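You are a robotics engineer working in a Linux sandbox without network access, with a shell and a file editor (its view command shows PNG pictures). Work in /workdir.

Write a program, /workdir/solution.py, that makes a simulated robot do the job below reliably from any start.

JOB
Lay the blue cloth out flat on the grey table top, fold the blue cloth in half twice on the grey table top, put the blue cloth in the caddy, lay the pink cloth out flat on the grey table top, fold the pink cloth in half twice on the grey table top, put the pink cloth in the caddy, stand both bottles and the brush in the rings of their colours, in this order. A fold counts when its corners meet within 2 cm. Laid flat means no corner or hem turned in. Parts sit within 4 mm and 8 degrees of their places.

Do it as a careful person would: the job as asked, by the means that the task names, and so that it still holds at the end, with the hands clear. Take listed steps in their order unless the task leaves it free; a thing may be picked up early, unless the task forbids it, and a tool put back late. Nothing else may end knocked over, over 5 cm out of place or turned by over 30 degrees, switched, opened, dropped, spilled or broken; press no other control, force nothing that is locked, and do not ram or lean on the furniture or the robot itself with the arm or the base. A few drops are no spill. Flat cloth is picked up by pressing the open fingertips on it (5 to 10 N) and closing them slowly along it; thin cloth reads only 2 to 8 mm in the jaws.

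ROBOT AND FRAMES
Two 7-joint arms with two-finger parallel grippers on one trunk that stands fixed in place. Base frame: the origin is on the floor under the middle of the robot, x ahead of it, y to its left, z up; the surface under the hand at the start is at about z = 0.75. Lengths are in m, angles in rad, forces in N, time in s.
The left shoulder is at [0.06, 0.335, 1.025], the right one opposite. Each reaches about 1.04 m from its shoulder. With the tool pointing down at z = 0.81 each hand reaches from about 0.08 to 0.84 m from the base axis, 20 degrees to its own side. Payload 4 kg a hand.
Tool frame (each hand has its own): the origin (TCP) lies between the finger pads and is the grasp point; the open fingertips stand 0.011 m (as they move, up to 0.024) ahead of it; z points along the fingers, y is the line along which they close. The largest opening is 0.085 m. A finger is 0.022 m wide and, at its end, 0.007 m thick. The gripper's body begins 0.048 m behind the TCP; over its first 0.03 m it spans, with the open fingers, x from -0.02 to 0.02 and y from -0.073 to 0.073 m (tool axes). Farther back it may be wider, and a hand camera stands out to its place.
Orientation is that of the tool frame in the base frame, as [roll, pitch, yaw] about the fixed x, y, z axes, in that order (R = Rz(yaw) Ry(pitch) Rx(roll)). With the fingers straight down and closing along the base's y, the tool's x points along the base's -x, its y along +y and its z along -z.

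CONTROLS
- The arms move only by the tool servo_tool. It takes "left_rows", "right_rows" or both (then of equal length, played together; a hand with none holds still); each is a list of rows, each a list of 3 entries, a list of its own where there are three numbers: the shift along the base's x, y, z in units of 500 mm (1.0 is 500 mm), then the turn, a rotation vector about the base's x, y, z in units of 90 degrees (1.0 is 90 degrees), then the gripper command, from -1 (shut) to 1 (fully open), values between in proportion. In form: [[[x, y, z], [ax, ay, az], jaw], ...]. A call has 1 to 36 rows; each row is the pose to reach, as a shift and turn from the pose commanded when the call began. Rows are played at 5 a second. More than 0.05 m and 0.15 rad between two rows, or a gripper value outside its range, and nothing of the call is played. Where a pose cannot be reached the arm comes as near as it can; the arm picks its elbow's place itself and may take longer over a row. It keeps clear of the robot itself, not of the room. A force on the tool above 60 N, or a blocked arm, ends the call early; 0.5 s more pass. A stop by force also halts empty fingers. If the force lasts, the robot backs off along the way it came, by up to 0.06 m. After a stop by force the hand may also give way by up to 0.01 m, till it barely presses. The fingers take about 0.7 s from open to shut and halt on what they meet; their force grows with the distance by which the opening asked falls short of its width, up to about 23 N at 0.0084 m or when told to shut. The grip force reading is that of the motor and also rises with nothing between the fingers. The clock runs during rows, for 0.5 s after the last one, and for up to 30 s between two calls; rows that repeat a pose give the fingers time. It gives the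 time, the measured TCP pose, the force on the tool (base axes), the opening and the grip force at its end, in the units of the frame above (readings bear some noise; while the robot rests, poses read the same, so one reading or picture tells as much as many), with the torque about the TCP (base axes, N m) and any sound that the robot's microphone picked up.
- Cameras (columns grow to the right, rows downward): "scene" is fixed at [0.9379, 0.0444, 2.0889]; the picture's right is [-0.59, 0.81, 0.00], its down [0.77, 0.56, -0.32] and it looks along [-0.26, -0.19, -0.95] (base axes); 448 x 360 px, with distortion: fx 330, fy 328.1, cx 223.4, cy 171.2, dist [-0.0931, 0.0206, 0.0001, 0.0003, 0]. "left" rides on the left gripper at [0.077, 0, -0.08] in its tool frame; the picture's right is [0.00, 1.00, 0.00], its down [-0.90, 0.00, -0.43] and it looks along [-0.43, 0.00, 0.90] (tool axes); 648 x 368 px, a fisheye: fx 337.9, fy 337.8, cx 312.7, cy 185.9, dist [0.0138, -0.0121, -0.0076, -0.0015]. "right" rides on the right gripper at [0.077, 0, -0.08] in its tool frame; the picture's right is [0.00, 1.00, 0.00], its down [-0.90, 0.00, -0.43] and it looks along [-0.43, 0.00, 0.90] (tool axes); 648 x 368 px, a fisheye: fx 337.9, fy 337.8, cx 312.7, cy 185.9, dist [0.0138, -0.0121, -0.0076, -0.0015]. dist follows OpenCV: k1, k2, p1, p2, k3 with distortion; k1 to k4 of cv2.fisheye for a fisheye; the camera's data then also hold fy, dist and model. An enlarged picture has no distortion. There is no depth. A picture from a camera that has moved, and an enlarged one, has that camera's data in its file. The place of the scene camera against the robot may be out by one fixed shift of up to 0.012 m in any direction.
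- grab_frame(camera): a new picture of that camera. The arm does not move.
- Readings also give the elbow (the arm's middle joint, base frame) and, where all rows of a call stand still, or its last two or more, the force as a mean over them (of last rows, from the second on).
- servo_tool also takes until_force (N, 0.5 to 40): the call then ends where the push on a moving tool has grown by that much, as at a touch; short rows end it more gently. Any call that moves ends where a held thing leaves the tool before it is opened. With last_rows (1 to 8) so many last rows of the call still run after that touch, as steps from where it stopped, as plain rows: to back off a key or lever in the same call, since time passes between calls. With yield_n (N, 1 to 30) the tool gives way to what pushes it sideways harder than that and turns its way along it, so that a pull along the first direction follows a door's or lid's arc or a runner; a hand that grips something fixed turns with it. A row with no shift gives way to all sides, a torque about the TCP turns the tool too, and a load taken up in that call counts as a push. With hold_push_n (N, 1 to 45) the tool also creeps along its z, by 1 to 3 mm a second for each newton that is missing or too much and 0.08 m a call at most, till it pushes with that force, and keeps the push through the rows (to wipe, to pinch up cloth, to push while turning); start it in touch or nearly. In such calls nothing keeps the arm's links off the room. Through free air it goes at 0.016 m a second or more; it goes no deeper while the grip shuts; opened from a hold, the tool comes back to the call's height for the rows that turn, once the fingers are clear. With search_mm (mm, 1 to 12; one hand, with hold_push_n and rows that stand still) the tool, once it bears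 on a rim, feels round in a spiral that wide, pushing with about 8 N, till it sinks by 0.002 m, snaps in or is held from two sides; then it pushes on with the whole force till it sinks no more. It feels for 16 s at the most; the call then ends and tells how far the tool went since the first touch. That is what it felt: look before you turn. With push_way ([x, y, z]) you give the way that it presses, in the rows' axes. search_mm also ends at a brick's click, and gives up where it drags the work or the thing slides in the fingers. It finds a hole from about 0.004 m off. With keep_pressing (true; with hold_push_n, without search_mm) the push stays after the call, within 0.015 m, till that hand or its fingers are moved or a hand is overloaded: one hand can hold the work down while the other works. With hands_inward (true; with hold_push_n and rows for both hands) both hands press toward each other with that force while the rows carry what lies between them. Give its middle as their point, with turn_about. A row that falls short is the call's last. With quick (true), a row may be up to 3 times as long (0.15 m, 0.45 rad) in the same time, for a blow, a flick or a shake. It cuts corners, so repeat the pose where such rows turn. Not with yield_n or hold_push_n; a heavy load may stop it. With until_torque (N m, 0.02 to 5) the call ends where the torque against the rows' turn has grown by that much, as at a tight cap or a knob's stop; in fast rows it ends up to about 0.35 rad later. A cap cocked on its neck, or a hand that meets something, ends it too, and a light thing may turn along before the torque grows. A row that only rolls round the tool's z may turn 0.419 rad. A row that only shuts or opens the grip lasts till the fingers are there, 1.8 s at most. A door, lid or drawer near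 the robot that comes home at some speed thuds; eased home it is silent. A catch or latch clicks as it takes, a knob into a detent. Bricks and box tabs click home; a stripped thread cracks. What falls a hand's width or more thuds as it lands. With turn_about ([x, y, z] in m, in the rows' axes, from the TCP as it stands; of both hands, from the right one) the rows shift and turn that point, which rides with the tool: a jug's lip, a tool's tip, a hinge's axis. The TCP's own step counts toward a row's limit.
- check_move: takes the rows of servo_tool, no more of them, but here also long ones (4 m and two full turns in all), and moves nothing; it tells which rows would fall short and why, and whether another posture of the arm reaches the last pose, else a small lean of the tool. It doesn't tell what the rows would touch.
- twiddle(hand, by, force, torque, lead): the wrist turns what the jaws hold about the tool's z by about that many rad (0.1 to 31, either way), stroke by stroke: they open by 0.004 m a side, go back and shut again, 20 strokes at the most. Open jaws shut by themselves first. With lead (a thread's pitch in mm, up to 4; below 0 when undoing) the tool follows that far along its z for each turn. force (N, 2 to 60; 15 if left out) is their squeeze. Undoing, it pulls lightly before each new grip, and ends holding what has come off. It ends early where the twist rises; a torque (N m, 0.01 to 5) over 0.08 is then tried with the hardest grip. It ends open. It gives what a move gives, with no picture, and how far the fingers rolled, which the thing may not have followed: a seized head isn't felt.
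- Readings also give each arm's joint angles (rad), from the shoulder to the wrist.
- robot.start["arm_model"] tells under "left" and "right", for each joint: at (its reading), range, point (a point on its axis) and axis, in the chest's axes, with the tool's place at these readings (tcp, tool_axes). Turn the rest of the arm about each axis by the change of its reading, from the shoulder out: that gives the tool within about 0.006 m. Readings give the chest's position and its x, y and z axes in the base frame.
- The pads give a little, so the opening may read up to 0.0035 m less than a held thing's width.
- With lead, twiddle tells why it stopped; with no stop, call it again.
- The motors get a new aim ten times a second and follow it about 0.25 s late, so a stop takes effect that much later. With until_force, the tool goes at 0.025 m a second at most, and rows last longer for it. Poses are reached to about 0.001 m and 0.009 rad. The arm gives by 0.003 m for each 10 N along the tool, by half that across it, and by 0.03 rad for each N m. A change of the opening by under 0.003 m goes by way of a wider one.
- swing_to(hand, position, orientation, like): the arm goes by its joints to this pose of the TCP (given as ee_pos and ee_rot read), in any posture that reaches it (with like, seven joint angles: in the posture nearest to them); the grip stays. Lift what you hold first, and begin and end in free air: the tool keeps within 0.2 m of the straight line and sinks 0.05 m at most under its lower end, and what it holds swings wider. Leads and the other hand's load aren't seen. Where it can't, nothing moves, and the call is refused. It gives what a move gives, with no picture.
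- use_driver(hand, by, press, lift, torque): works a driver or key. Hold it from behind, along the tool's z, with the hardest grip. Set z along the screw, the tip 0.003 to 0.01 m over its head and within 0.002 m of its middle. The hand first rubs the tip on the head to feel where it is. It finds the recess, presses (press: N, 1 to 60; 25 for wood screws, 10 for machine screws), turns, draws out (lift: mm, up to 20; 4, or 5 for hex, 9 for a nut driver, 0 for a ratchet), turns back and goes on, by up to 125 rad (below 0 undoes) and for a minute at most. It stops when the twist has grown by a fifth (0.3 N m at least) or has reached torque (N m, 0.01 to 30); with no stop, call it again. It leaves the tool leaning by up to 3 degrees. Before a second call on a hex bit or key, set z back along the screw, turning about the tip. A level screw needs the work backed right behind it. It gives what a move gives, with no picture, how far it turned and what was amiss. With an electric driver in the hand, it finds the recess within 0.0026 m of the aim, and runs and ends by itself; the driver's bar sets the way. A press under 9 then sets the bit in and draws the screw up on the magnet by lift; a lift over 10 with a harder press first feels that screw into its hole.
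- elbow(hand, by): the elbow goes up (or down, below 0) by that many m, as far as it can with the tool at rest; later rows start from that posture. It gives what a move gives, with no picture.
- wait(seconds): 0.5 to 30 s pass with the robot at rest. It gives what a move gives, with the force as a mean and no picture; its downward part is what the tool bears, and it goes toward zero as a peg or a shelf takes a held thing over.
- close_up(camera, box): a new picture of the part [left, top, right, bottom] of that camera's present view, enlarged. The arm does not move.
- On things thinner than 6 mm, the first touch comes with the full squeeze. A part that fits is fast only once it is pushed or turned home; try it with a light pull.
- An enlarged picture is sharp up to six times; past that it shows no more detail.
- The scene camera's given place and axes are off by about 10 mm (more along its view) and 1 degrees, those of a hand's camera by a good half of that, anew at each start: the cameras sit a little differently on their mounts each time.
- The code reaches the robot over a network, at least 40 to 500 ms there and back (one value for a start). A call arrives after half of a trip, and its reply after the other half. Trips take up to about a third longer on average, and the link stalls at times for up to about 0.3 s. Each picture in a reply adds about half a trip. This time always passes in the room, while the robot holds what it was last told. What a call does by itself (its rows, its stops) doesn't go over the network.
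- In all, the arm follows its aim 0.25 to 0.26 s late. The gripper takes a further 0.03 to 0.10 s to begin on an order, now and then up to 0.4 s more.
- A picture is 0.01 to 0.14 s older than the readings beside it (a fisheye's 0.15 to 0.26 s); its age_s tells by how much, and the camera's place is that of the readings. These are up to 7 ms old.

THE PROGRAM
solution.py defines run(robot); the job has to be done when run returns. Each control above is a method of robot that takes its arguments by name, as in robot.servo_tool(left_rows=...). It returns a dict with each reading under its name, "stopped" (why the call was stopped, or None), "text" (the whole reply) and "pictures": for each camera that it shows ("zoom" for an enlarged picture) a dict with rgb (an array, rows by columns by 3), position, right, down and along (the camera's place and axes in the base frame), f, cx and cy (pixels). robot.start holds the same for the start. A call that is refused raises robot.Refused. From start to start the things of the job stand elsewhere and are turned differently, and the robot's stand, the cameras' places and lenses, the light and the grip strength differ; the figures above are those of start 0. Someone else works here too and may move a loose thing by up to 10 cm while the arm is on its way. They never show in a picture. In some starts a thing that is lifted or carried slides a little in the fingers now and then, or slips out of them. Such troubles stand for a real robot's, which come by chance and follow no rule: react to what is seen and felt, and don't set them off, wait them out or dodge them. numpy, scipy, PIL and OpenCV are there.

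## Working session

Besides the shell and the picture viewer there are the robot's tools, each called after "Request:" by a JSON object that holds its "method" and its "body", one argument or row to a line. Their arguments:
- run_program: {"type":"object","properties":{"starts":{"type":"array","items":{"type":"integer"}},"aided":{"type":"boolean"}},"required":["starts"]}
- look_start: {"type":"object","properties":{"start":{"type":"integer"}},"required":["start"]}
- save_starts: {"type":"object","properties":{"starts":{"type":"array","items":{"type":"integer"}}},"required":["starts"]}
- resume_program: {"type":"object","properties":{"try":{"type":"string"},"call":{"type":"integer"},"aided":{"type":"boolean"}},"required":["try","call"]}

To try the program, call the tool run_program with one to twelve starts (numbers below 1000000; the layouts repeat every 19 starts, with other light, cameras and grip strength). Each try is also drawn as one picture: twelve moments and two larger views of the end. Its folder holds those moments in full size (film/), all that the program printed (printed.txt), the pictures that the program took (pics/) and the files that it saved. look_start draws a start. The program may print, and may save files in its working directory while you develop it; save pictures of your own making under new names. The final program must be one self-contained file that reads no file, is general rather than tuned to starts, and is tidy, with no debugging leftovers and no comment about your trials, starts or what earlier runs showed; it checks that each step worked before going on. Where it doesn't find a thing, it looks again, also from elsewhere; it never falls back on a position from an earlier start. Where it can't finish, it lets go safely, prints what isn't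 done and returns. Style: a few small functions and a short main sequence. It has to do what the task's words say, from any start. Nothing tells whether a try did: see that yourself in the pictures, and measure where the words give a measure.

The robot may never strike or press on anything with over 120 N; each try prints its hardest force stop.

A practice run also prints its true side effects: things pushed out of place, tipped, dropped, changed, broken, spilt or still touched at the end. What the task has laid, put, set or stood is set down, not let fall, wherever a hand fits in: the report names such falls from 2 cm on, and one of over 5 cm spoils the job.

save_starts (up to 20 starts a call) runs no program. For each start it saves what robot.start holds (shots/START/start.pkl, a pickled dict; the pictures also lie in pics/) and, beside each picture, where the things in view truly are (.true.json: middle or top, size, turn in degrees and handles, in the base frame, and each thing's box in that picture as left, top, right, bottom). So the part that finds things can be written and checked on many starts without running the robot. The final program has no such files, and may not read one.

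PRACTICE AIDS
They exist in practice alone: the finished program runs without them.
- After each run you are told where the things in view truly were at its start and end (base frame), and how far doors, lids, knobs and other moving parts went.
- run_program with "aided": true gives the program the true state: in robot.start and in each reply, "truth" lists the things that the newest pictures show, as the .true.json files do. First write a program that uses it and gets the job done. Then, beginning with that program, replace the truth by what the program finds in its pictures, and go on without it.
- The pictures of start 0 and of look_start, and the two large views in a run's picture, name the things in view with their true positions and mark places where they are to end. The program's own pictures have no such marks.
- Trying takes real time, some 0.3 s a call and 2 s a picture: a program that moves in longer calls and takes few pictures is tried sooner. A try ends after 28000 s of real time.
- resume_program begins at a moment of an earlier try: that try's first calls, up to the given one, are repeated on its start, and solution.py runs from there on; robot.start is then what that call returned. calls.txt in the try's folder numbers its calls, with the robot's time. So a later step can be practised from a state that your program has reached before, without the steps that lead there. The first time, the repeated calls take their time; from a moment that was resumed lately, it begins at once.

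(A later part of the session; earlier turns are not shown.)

```bash
cd /workdir; cat dev/b.sh dev/brief.py dev/land.py dev/pred.py dev/sub.py dev/tg.py dev/obl.py dev/res.py; ls; ls runs 2>/dev/null | tail -30; nproc
```

```text
python3 /workdir/dev/brief.py $1 | sed 's/#[0-9]*:/:/g; s/ (j[^)]*)//g; s/ (c[lr][^)]*)//g; s/ S[lr]//g; s/{[0-9]* z[0-9]*}//g; s/(square)/SQ/g; s/(twirl \([-0-9]*\))/T\1/g; s/(stroke \(.\))/s\1/g; s/ w[0-9.]*,[0-9.]*//g; s/(ears \([^)]*\))/e[\1]/g; s/variant /v/; s/\/[0-9]*}/}/g'
import sys,re,glob,numpy as np,itertools
n=sys.argv[1] if len(sys.argv)>1 else sorted(glob.glob('/workdir/runs/*'))[-1].split('/')[-1][:3]
for d in sorted(glob.glob(f'/workdir/runs/{n}*')):
    out=[];col=None
    for l in open(d+'/log.txt'):
        w=l.split()
        if l.startswith('SEEN'):
            if w[4]!=col: col=w[4]; out.append('\n  '+col+' '+w[3])
            s='%s%s:%s'%(w[1][1:].lstrip('0'),w[2],w[6][2:] if w[6][0]=='0' else '100')
            m=re.findall(r'\[\[.*?\]\]|\[\[.*?\d\]',l[l.index(']',l.index(']',l.index(']')+1)+1):])
            if m:
                c=np.array(eval(m[0])); D=np.linalg.norm(c[:,None]-c[None],axis=2)*1000
                e=min((D[0,1],D[2,3]),(D[1,2],D[0,3]),key=max)
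                if D.max()<70: s+='{F2 %.0f/%.0f}'%(D.max(),1000*np.linalg.norm((c[:,None]-c[None])[...,:2],axis=2).max())
                elif max(e)<45: s+='{F1 %.0f,%.0f}'%e
                elif float(w[6])>0.9: s+='{%.0f z%.0f}'%(100*float(w[-2]),(float(w[-1])-.75)*1000)
            out.append(s)
        elif l.startswith('WIDTHS'): out.append('w'+','.join('%.1f'%(1000*x) for x in eval(l[7:])))
        elif 'NOTOK' in l and 'changed by as much' not in l and int(w[13])>20: out.append('!%s %s %s m%s %s'%(w[0],w[3],w[4][0],w[13],l.split('NOTOK')[1].strip()[22:50]))
        elif 'SWING' in l: out.append('S'+w[2][1])
        elif l.startswith('NOTE') and 'peek' not in l and 'File' not in l and '~~' not in l and '^^' not in l: out.append('('+l[5:90].strip().replace('jut ','j').replace(' hid ','h')+')')
        elif 'SOUND' in l: out.append(l.strip()[:60])
    print(d.split('/')[-1],*out)
import sys,re,glob,numpy as np
P=r'\[\[[^\[\]]*\], \[[^\[\]]*\], \[[^\[\]]*\], \[[^\[\]]*\]\]'
R={}; f=lambda v:','.join('%.0f'%x for x in v).replace('-0','0'); O=[]
for n in sys.argv[1:]:
  for d in sorted(glob.glob(f'/workdir/runs/{n}*')):
    pk=None;tip={};seen={};v='0';tilt={};looks=0
    for l in open(d+'/log.txt'):
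        w=l.split()
        if 'NOTE variant' in l: v=w[2]
        if len(w)>8 and w[3]=='carry_edge': tip[w[4]]=np.array(list(map(float,w[5:8])))*1000
        if len(w)>8 and w[3]=='gather' and float(w[11])>0: tilt[w[4]]=w[9]
        if l.startswith('CORNER'): seen[w[1]]=np.array(eval(l[l.index('['):]))*1000; looks+=1
        m=re.findall(P,l) if l.startswith(('SEEN','NOTE peek')) else None
        c=np.array(eval(m[-1]))*1000 if m else None
        if l.startswith('NOTE peek'): pk=c
        if l.startswith('SEEN'):
            if pk is not None and c is not None and seen and prev is not None:
                kind='F1' if float(w[6])>.4 else 'F2'; mv=pk[:,0]-prev[:,0]>70; s_=''
                for h in (('left','right') if kind=='F1' else ('right',)):
                    s=np.array([1,1 if h=='left' else -1,1]); mine=[i for i in range(4) if kind=='F2' or abs(pk[i,1]-tip[h][1])<100]
                    sp=max(np.linalg.norm(c[i]-c[j]) for i in mine for j in mine)
                    s_+=f' |{sp:.0f}| t{tilt[h]}'; R.setdefault(kind+' v'+v+' spread',[]).append([sp,sp>16])
                    for i in mine:
                        if mv[i]: s_+=f' c{i} z{prev[i,2]-750:.0f} h{f((pk[i]-tip[h])*s)}>{f((c[i]-[*tip[h][:2],750])*s)}'; R.setdefault(kind+' v'+v,[]).append((c[i]-tip[h])*s)
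                    for i in mine:
                        if not mv[i]: s_+=f' b{f(((c[i]-tip[h])*s)[:2])}'
                O.append(f'{kind} v{v} {d.split("start")[-1]}:{int(w[1][1:])} L{looks//2}{s_}')
            pk=None;tip={};prev=c;seen={};looks=0
print('\n'.join(sorted(O)))
for k in sorted(R): print(k,np.mean(R[k],0)[:2].round(1),np.std(R[k],0)[:2].round(1),end='; ')
import sys; sys.path.insert(0,'/workdir/dev'); sys.path.insert(0,'/workdir')
from ortho import *
import os; os.chdir('/tmp')
from solution import *
D={'F1':[],'F2':[]}
for d in sorted(glob.glob(f'/workdir/runs/{sys.argv[1]}*')):
    fs=sorted(glob.glob(d+'/k*.pkl')); M=[pickle.load(open(f,'rb')) for f in fs]
    for k,p in enumerate(M):
        if p.get('tag')!='held': continue
        p=load(fs[k]); h=p['camera']; nxt=next(j for j in range(k,len(M)) if 'centre' in M[j])
        tr=lambda q:np.array([t for t in q['truth'] if t['name']==p['colour']+' cloth'][0]['own_corners'])
        prv=next(j for j in range(k,0,-1) if 'centre' in M[j]); a,c=tr(M[prv]),tr(M[nxt]); mv=c[:,0]-a[:,0]>0.07
        kind='F1' if np.ptp(c[:,1])>0.18 else 'F2'
        if kind=='F2' and h=='left': continue
        mine=np.abs(c[:,1]-p['tip'][1])<0.1
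        if not (mine&mv).any() or not (mine&~mv).any(): continue
        err=1000*(c[mine&mv,0].mean()-c[mine&~mv,0].mean())
        rim=np.argwhere(cv2.morphologyEx(cv2.medianBlur(colour_mask(p,p['colour']),3),cv2.MORPH_GRADIENT,np.ones((2,2))))
        pts=on_plane(p,rim[:,::-1],0.003); pts=pts[np.abs(pts[:,1]-p['tip'][1])<0.07]; pts=pts[np.abs(pts[:,0]-p['tip'][0]+0.04)<0.11]
        def tip(w): o=pts@w; return pts[o>o.max()-0.001].mean(0)
        far,near=tip([1,SIDE[h]]),tip([-1,SIDE[h]])
        D[kind].append((1000*(far[0]-near[0]),1000*(far[0]-p['tip'][0]),err,1000*(c[mine&mv,2].max()-.75),f'{d.split("start")[-1]}:{nxt}{h[0]}'))
for kind,v in D.items():
    print(kind,' '.join('%s[%.0f %.0f %.0f z%.0f]'%(x[4],*x[:4]) for x in sorted(v)))
    A=np.array([x[:4] for x in v]); A=A[(A[:,3]<14)&(abs(A[:,2])<30)]; co=np.polyfit(A[:,0],A[:,2],1); print(co,-co[1]/co[0],A[:,2].std(),(A[:,2]-np.polyval(co,A[:,0])).std())
def sub(f, *pairs):
    f='/workdir/dev/'+f; s=open(f).read()
    for a,b in pairs:
        assert a in s, (f,a)
        s=s.replace(a,b)
    open(f,'w').write(s)
def redo(f, name, text):
    import re
    f='/workdir/dev/'+f; s=open(f).read()
    m=re.search(r'^def %s\(.*?(?=^\S|\Z)' % name, s[0:], re.S|re.M)
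    i=s.index('\ndef %s(' % name)+1
    m=re.search(r'\n\n\n(?=\S)', s[i:]); j=i+m.start() if m else len(s)-1
    s=s[:i]+text.strip('\n')+s[j:] if text.strip() else s[:i-3]+s[j:]
    open(f,'w').write(s)
import sys; sys.path.insert(0,'/workdir/dev')
from ortho import *
# tg.py run tag cols px crop start:k{l|r} ... (k = index of the following SEEN picture)
r,tag,cols,n=sys.argv[1],sys.argv[2],int(sys.argv[3]),int(sys.argv[4]); L,T,R,B=map(float,sys.argv[5].split(',')); ims=[]
for f in sys.argv[6:]:
    s,k=f.split(':'); h=k[-1]; k=int(k[:-1])
    for j in range(k,k-8,-1):
        p=load(f'/workdir/runs/{r}_start{s}/k{j:03d}.pkl')
        if p.get('tag')==tag and p['camera'][0]==h: break
    m=p['rgb'][...,::-1]; H,W=m.shape[:2]
    if h=='r': m=m[:,::-1]
    m=m[int(T*H):int(B*H),int(L*W):int(R*W)]; m=cv2.resize(m,(n,int(n*m.shape[0]/m.shape[1])),interpolation=cv2.INTER_AREA)
    m=cv2.convertScaleAbs(m,alpha=min(2,135/m.mean())); cv2.putText(m,f,(3,14),0,0.5,(0,255,0),1); ims.append(m)
ims+=[ims[0]*0]*(-len(ims)%cols)
cv2.imwrite('/workdir/pics/m.png',np.vstack([np.hstack(ims[i:i+cols]) for i in range(0,len(ims),cols)]))
import sys; sys.path.insert(0,'/workdir/dev')
from ortho import *
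ims=[]
for d in sorted(glob.glob(f'/workdir/runs/{sys.argv[1]}*')):
    for f in sorted(glob.glob(d+'/k*.pkl')):
        p=pickle.load(open(f,'rb'))
        if 'oblique' not in p: continue
        p=load(f); m=p['rgb'][...,::-1].copy(); m=cv2.convertScaleAbs(m,alpha=min(2,135/m.mean()))
        c=np.array([t for t in p['truth'] if t['name']==p['colour']+' cloth'][0]['own_corners'])
        for i,q in enumerate(c):
            u=proj(p,np.array(q)).astype(int); cv2.circle(m,tuple(map(int,u)),5,(0,255,255),2)
        sp=1000*max(np.linalg.norm(a-b) for a in c for b in c)
        m=cv2.resize(m,(260,250),interpolation=cv2.INTER_AREA); cv2.putText(m,f'{f.split("start")[-1][:-4]} {sp:.0f}',(5,14),0,0.5,(0,90,0),1); ims.append((sp,m))
ims=[m for _,m in sorted(ims,key=lambda t:t[0])]
ims+=[ims[0]*0]*(-len(ims)%6)
cv2.imwrite('/workdir/pics/m.png',np.vstack([np.hstack(ims[i:i+6]) for i in range(0,len(ims),6)]))
# usage: res.py run_dir@call:colour ... -> writes dev/y.py with begin()
import sys,re
T=''
for a in sys.argv[1:]:
    d,rest=a.split('@'); n,col=rest.split(':')
    L=open(f'/workdir/runs/{d}/log.txt').read()
    t=[float(l.split()[1]) for l in open(f'/workdir/runs/{d}/calls.txt') if l.split()[0]==n][0]
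    b=re.search(r'^BEGIN (\[.*?\]) (\[.*?\]) (\S+)',L,re.M); m=re.findall(r'^MOUNT (.*)',L,re.M)[-1].replace('right','"right"').replace('left','"left"')
    T+=f'({t}, "{col}", {m}, {b[2]}, {b[3]}, {b[1]}),\n'
open('/workdir/dev/y.py','w').write(f'''
STATES = [{T}]
def begin(robot):
    global COLOUR
    _, COLOUR, mount, place, front, caddy = min(STATES, key=lambda s: abs(s[0] - robot.start["time"]))
    rig = Rig(robot); rig.mount = {{h: np.array(m) for h, m in mount.items()}}; rig.between = place[1]
    return rig, COLOUR, np.array(place), front, np.array(caddy)
''')
dev
pics
runs
shots
solution.py
start0
071_start14
072_start14
073_start14
074_start10
074_start12
074_start13
074_start17
074_start18
074_start2
074_start4
074_start5
074_start6
074_start7
074_start8
074_start9
075_start13
076_start13
077_start13
078_start0
078_start1
078_start11
078_start15
078_start16
078_start2
078_start3
078_start4
078_start5
078_start6
078_start7
078_start9
2
```

```bash
cd /workdir; grep -h "left the tool\|no longer\|leaves" runs/078*/log.txt | cut -c1-420 | head -5; grep -n "left" runs/078_start6/log.txt | awk '{for(i=1;i<=NF;i++) if($i=="elb" && $(i+1)>0.47) print}' | cut -c1-220 | head; grep -h -B1 -A3 "gather.*NOTOK" runs/078*/log.txt | cut -c1-330 | head -20
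```

```text
   #75 t=159 w223 move left 0.450 0.214 1.040 270 0 -8 0.000 miss 84 w 0.0027 F [-0.1, -0.1, 0.1] q 0.3 0.3 -0.0 1.5 -0.1 1.3 -1.9 elb 0.30 NOTOK in row 14 (right hand): the held thing left the tool; the commanded pose
   #75 t=159 w223 move right 0.450 -0.140 1.040 -270 0 8 0.000 miss 7 w 0.0 F [-1.2, 0.0, -0.4] q 1.2 0.7 1.7 1.5 -0.9 1.8 -1.2 elb -0.06 NOTOK in row 14 (right hand): the held thing left the tool; the commanded pose
   #172 t=435 w664 drag left 0.406 0.108 0.772 270 -0 -2 0.075 miss 15 w 0.0748 F [0.2, -0.7, -0.4] q 0.6 0.6 0.1 2.0 -0.2 0.5 -2.0 elb 0.19 NOTOK in row 2 (left hand): the held thing left the tool; the commanded pose i
   #172 t=435 w664 drag right 0.407 -0.108 0.772 -270 0 2 0.075 miss 15 w 0.0749 F [0.3, 0.7, 0.3] q 1.3 1.0 1.2 2.0 -1.2 1.1 -1.1 elb 0.01 NOTOK in row 2 (left hand): the held thing left the tool; the commanded pose i
     TEXT left joints allow a turn about the tool's z of: [6.283, -1.571] | right joints allow a turn about the tool's z of: [2.094, -6.283] | stopped in row 2 (left hand): the held thing left the tool; the commanded pose is now the measured one
722:   #427 t=943 w1605 travel left 0.673 0.426 0.986 180 10 14 0.085 miss 3 w 0.0832 F [-0.2, 0.5, 0.3] q -0.5 0.9 -1.1 1.1 1.0 1.5 -0.4 elb 0.48  
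726:   #430 t=946 w1607 travel left 0.644 0.436 0.780 205 0 0 0.050 miss 57 w 0.0501 F [0.5, -0.3, -0.4] q -0.6 1.1 -1.0 1.2 0.9 1.3 -0.8 elb 0.54 NOTOK in row 5 (left hand): the arm was blocked (upper arm on something o
729:   #432 t=951 w1611 travel left 0.644 0.436 0.780 205 0 0 0.050 miss 1 w 0.0506 F [0.7, 0.0, -0.1] q -0.5 1.0 -0.7 1.2 0.7 1.1 -0.7 elb 0.51  
730:   #433 t=952 w1613 gather left 0.644 0.436 0.749 205 0 0 0.050 miss 1 w 0.0506 F [0.3, -0.2, 1.4] q -0.5 1.1 -0.7 1.2 0.7 1.1 -0.7 elb 0.51  
731:   #434 t=956 w1624 gather left 0.644 0.436 0.752 205 0 0 0.000 miss 3 w 0.0074 F [-0.2, 0.4, 9.0] q -0.5 1.1 -0.7 1.3 0.7 1.1 -0.7 elb 0.51  
732:   #435 t=957 w1627 gather left 0.644 0.436 0.772 205 0 0 0.000 miss 7 w 0.0029 F [0.0, 0.7, -0.1] q -0.5 1.0 -0.7 1.2 0.7 1.1 -0.7 elb 0.51  
   #236 t=483 w750 gather right 0.295 -0.096 0.747 -270 15 2 0.034 miss 1 w 0.0339 F [0.3, -0.4, -0.3] q 1.0 0.6 0.1 2.4 -1.3 -0.1 -1.2 elb -0.14  
   #237 t=488 w759 gather left 0.311 0.088 0.752 270 0 -2 0.000 miss 4 w 0.0099 F [-0.5, -0.3, 1.0] q 0.6 0.6 -0.2 2.2 0.2 0.3 -2.5 elb 0.20 NOTOK in row 20 (left hand): the held thing left the tool; the commanded pose 
   #237 t=488 w759 gather right 0.312 -0.096 0.752 -270 -0 2 0.000 miss 4 w 0.0101 F [0.1, -0.8, 0.7] q 1.2 0.7 0.7 2.2 -0.9 0.5 -1.4 elb -0.09 NOTOK in row 20 (left hand): the held thing left the tool; the commanded pose 
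     TEXT left joints allow a turn about the tool's z of: [6.283, -1.745] | right joints allow a turn about the tool's z of: [1.92, -6.283] | stopped in row 20 (left hand): the held thing left the tool; the commanded pose is now the measured one
   #238 t=490 w762 gather left 0.319 0.088 0.772 270 0 -2 0.000 miss 1 w 0.0016 F [0.1, -0.1, -0.8] q 0.6 0.5 -0.2 2.2 0.2 0.4 -2.5 elb 0.22  
   #238 t=490 w762 gather right 0.320 -0.096 0.772 -270 0 2 0.000 miss 1 w 0.0019 F [-0.2, 0.3, -0.1] q 1.3 0.6 0.8 2.2 -0.8 0.6 -1.4 elb -0.10  
--
   #636 t=1374 w2307 gather right 0.294 -0.023 0.749 -270 15 10 0.034 miss 2 w 0.0336 F [0.5, 1.3, 0.6] q 1.3 0.6 0.3 2.4 0.4 -0.1 -3.0 elb -0.10  
   #637 t=1379 w2321 gather left 0.311 0.070 0.755 270 -0 -10 0.000 miss 4 w 0.0101 F [0.2, -0.3, 0.6] q 0.4 0.6 -0.3 2.3 0.3 0.2 -2.6 elb 0.24 NOTOK in row 20 (right hand): the held thing left the tool; the commanded pose
   #637 t=1379 w2321 gather right 0.311 -0.023 0.755 -270 0 10 0.000 miss 5 w 0.0095 F [0.1, -0.4, 1.4] q 0.5 0.6 -0.4 2.2 0.4 0.3 -2.8 elb -0.21 NOTOK in row 20 (right hand): the held thing left the tool; the commanded pose
     TEXT left joints allow a turn about the tool's z of: [6.283, -1.92] | right joints allow a turn about the tool's z of: [1.745, -6.283] | stopped in row 20 (right hand): the held thing left the tool; the commanded pose is now the measured one
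   #638 t=1380 w2325 gather left 0.322 0.067 0.773 270 1 -10 0.000 miss 1 w 0.0022 F [0.5, -1.1, 0.4] q 0.4 0.6 -0.4 2.2 0.3 0.3 -2.5 elb 0.26  
   #638 t=1380 w2325 gather right 0.319 -0.020 0.773 -270 0 10 0.000 miss 0 w 0.0019 F [0.0, 0.6, 0.2] q 0.5 0.6 -0.4 2.1 0.3 0.4 -2.7 elb -0.23  
--
   #347 t=805 w1431 gather right 0.299 -0.076 0.745 -270 24 2 0.032 miss 1 w 0.0318 F [-0.3, 0.0, -0.2] q 1.6 0.7 0.6 2.5 0.2 -0.2 -3.0 elb -0.05  
   #348 t=810 w1442 gather left 0.314 0.096 0.752 270 -0 -2 0.000 miss 4 w 0.0119 F [-0.9, 0.3, 1.5] q 0.5 0.6 -0.2 2.2 0.4 0.3 -2.7 elb 0.22 NOTOK in row 19 (right hand): the held thing left the tool; the commanded pose
   #348 t=810 w1442 gather right 0.314 -0.076 0.752 -270 0 2 0.000 miss 5 w 0.0132 F [-0.6, 0.0, 1.4] q 0.6 0.6 -0.2 2.2 0.3 0.4 -2.6 elb -0.20 NOTOK in row 19 (right hand): the held thing left the tool; the commanded pose
     TEXT left joints allow a turn about the tool's z of: [6.283, -1.92] | right joints allow a turn about the tool's z of: [1.92, -6.283] | the left forearm leant on something, up to 22 N | stopped in row 19 (right hand): the held thing left the tool; the commanded pose is now the measured one
   #349 t=812 w1446 gather left 0.322 0.095 0.772 270 1 -2 0.000 miss 1 w 0.0017 F [0.6, 0.9, -0.1] q 0.5 0.5 -0.3 2.2 0.3 0.4 -2.6 elb 0.23  
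   #349 t=812 w1446 gather right 0.322 -0.075 0.772 -270 0 2 0.000 miss 1 w 0.0014 F [-0.5, 0.1, -0.8] q 0.6 0.6 -0.2 2.1 0.2 0.4 -2.6 elb -0.22  
```

```bash
cd /workdir; python3 dev/land.py 078 | grep "^F. v[01]" | cut -c1-150
```

```text
F1 v0 0:157 L2 |4| t15 c2 z-2 h0,18,8>14,17,4 b18,17 |6| t15 c3 z15 h-1,17,12>14,19,2 b20,21
F1 v0 11:120 L2 |20| t15 c3 z1 h0,6,1>4,5,9 b20,13 |7| t15 c2 z-1 h0,22,-1>13,24,6 b19,23
F1 v0 16:147 L2 |15| t15 c1 z-3 h0,7,-3>16,13,16 b23,15 |24| t15 c0 z0 h1,21,8>34,14,18 b19,22
F1 v0 1:137 L3 |8| t15 c1 z6 h2,18,14>39,18,7 b43,14 |1| t15 c2 z-2 h-2,18,9>15,18,2 b15,18
F1 v0 3:34 L3 |12| t15 c3 z-4 h0,10,19>34,15,3 b23,18 |14| t15 c0 z4 h1,18,8>31,15,2 b19,20
F1 v0 4:37 L2 |14| t15 c2 z-4 h0,12,8>28,11,12 b21,17 |4| t15 c3 z-2 h2,19,13>23,21,3 b19,22
F1 v0 5:142 L2 |10| t10 c2 z6 h0,15,5>10,18,8 b17,15 |6| t15 c1 z-4 h0,13,17>23,18,2 b21,24
F1 v0 6:39 L2 |14| t15 c2 z0 h0,18,14>33,15,1 b19,16 |9| t15 c1 z-2 h-1,20,13>30,15,1 b21,17
F1 v0 7:34 L3 |8| t10 c0 z11 h1,16,1>17,14,2 b25,16 |4| t14 c1 z4 h-2,22,14>19,24,1 b17,28
F1 v0 9:51 L3 |7| t15 c1 z-5 h1,7,18>33,13,7 b35,16 |3| t15 c0 z-4 h-1,22,11>16,25,4 b17,22
F1 v1 0:40 L2 |8| t27 c3 z-5 h0,16,12>14,18,5 b19,13 |8| t26 c0 z4 h9,21,11>25,27,3 b18,26
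F1 v1 15:32 L2 |4| t17 c0 z5 h-2,18,10>13,18,4 b17,18 |6| t28 c1 z-1 h1,12,13>19,18,3 b20,24
F1 v1 16:37 L2 |7| t20 c0 z3 h-1,20,10>19,20,4 b21,13 |18| t28 c1 z-6 h-1,16,0>20,14,12 b18,28
F1 v1 1:31 L2 |6| t17 c1 z1 h1,15,17>33,19,6 b30,15 |23| t16 c2 z-4 h-1,19,9>42,15,3 b20,19
F1 v1 2:35 L3 |2| t10 c3 z9 h0,15,7>18,14,2 b18,16 |29| t14 c0 z9 h1,12,12>44,6,1 b21,23
F1 v1 3:70 L3 |7| t17 c3 z5 h2,19,12>17,18,1 b24,17 |2| t28 c2 z-2 h-1,21,8>17,23,2 b18,22
F1 v1 4:69 L2 |10| t18 c2 z-1 h-3,13,11>23,17,12 b20,16 |7| t17 c1 z6 h1,20,15>19,22,8 b19,23
F1 v1 5:33 L2 |2| t10 c0 z11 h1,18,11>18,19,5 b19,18 |6| t23 c1 z-4 h-1,18,12>16,20,5 b19,24
F1 v1 6:73 L2 |6| t28 c2 z8 h0,18,10>16,17,4 b19,12 |2| t28 c3 z6 h1,19,15>17,20,4 b19,20
F1 v1 7:77 L3 |20| t10 c0 z3 h0,15,3>3,7,18 b19,16 |31| t15 c1 z-2 h1,16,0>28,7,29 b28,21
F1 v1 9:102 L2 |12| t26 c1 z7 h0,19,12>12,19,1 b22,13 |3| t25 c2 z0 h0,22,11>18,22,1 b18,19
F2 v0 0:167 L2 |9| t15 c0 z-2 h-1,21,9>24,25,7 c3 z0 h0,13,11>28,17,5 b24,24 b24,20
F2 v0 11:130 L2 |19| t15 c1 z0 h-1,10,-4>14,11,12 c2 z5 h-1,18,9>28,19,2 b26,21 b16,5
F2 v0 16:157 L2 |32| t15 c0 z8 h3,32,1>19,31,18 c3 z-2 h0,3,9>30,2,9 b23,17 b25,23
F2 v0 1:147 L2 |21| t15 c2 z1 h-2,21,4>19,24,4 c3 z0 h-2,16,-5>5,18,6 b23,22 b26,17
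F2 v0 3:44 L2 |125| t15 c0 z-2 h-2,13,19>30,19,14 c1 z1 h-57,-71,8>-50,-76,20 b26,11 b22,25
F2 v0 4:47 L2 |12| t15 c0 z2 h3,8,5>27,14,8 c3 z2 h2,21,10>32,22,1 b29,16 b24,25
F2 v0 5:152 L2 |10| t15 c0 z1 h-1,19,8>24,20,7 c1 z2 h-1,19,11>28,23,4 b29,14 b26,20
F2 v0 6:51 L2 |14| t15 c0 z0 h-1,16,9>22,18,12 c1 z1 h-1,19,11>27,22,5 b25,23 b30,10
F2 v0 7:44 L2 |10| t14 c1 z1 h-1,19,8>33,21,2 c2 z-3 h-2,19,3>31,17,9 b24,17 b26,20
F2 v0 9:61 L2 |12| t15 c0 z4 h-1,25,13>25,26,2 c3 z3 h-2,25,10>17,28,4 b22,20 b25,20
F2 v1 0:50 L2 |8| t28 c0 z-1 h-2,23,10>29,25,5 c1 z0 h-2,18,10>23,21,7 b25,23 b29,18
F2 v1 15:42 L2 |8| t28 c1 z1 h0,19,8>28,22,5 c2 z-1 h-1,21,9>25,24,6 b25,17 b25,21
F2 v1 16:47 L2 |23| t28 c1 z12 h-1,20,10>28,20,1 c2 z-2 h-1,5,10>30,3,5 b25,22 b19,23
F2 v1 1:41 L2 |18| t24 c2 z1 h3,21,-6>21,25,5 c3 z9 h-1,6,10>23,7,4 b19,22 b23,25
F2 v1 2:47 L3 |132| t15 c0 z1 h-6,17,-1>20,25,19 c1 z-5 h-44,-85,-8>-39,-89,12 b18,29 b17,29
F2 v1 3:80 L2 |12| t28 c1 z-2 h-2,23,9>21,25,7 c2 z1 h-2,22,9>28,24,4 b25,22 b26,15
F2 v1 4:79 L2 |20| t24 c0 z-5 h-11,21,8>17,27,17 c1 z3 h9,21,11>23,30,1 b25,24 b24,18
F2 v1 5:43 L2 |9| t23 c1 z5 h-1,15,9>28,17,3 c2 z-4 h-2,18,7>23,19,10 b26,21 b25,23
F2 v1 6:83 L2 |11| t28 c0 z3 h-2,24,10>25,25,7 c3 z4 h-1,21,10>29,21,2 b19,26 b24,23
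F2 v1 7:88 L2 |35| t14 c1 z15 h7,28,-17>6,31,1 c2 z-1 h-26,0,43>24,23,24 b19,-1 b24,24
F2 v1 9:112 L2 |15| t28 c2 z1 h-1,21,10>26,22,2 c3 z0 h-2,22,7>21,23,4 b24,22 b30,12
F1 v0 [22.3 16.6] [9.6 4.6]; F1 v0 spread [9.6 0.1] [5.7 0.3]; F1 v1 [20.5 17.3] [9.1 5.1]; F1 v1 spread [10.   0.2] [8.4 0.4]; F1 v2 [21.8 34.3] [8.2
```

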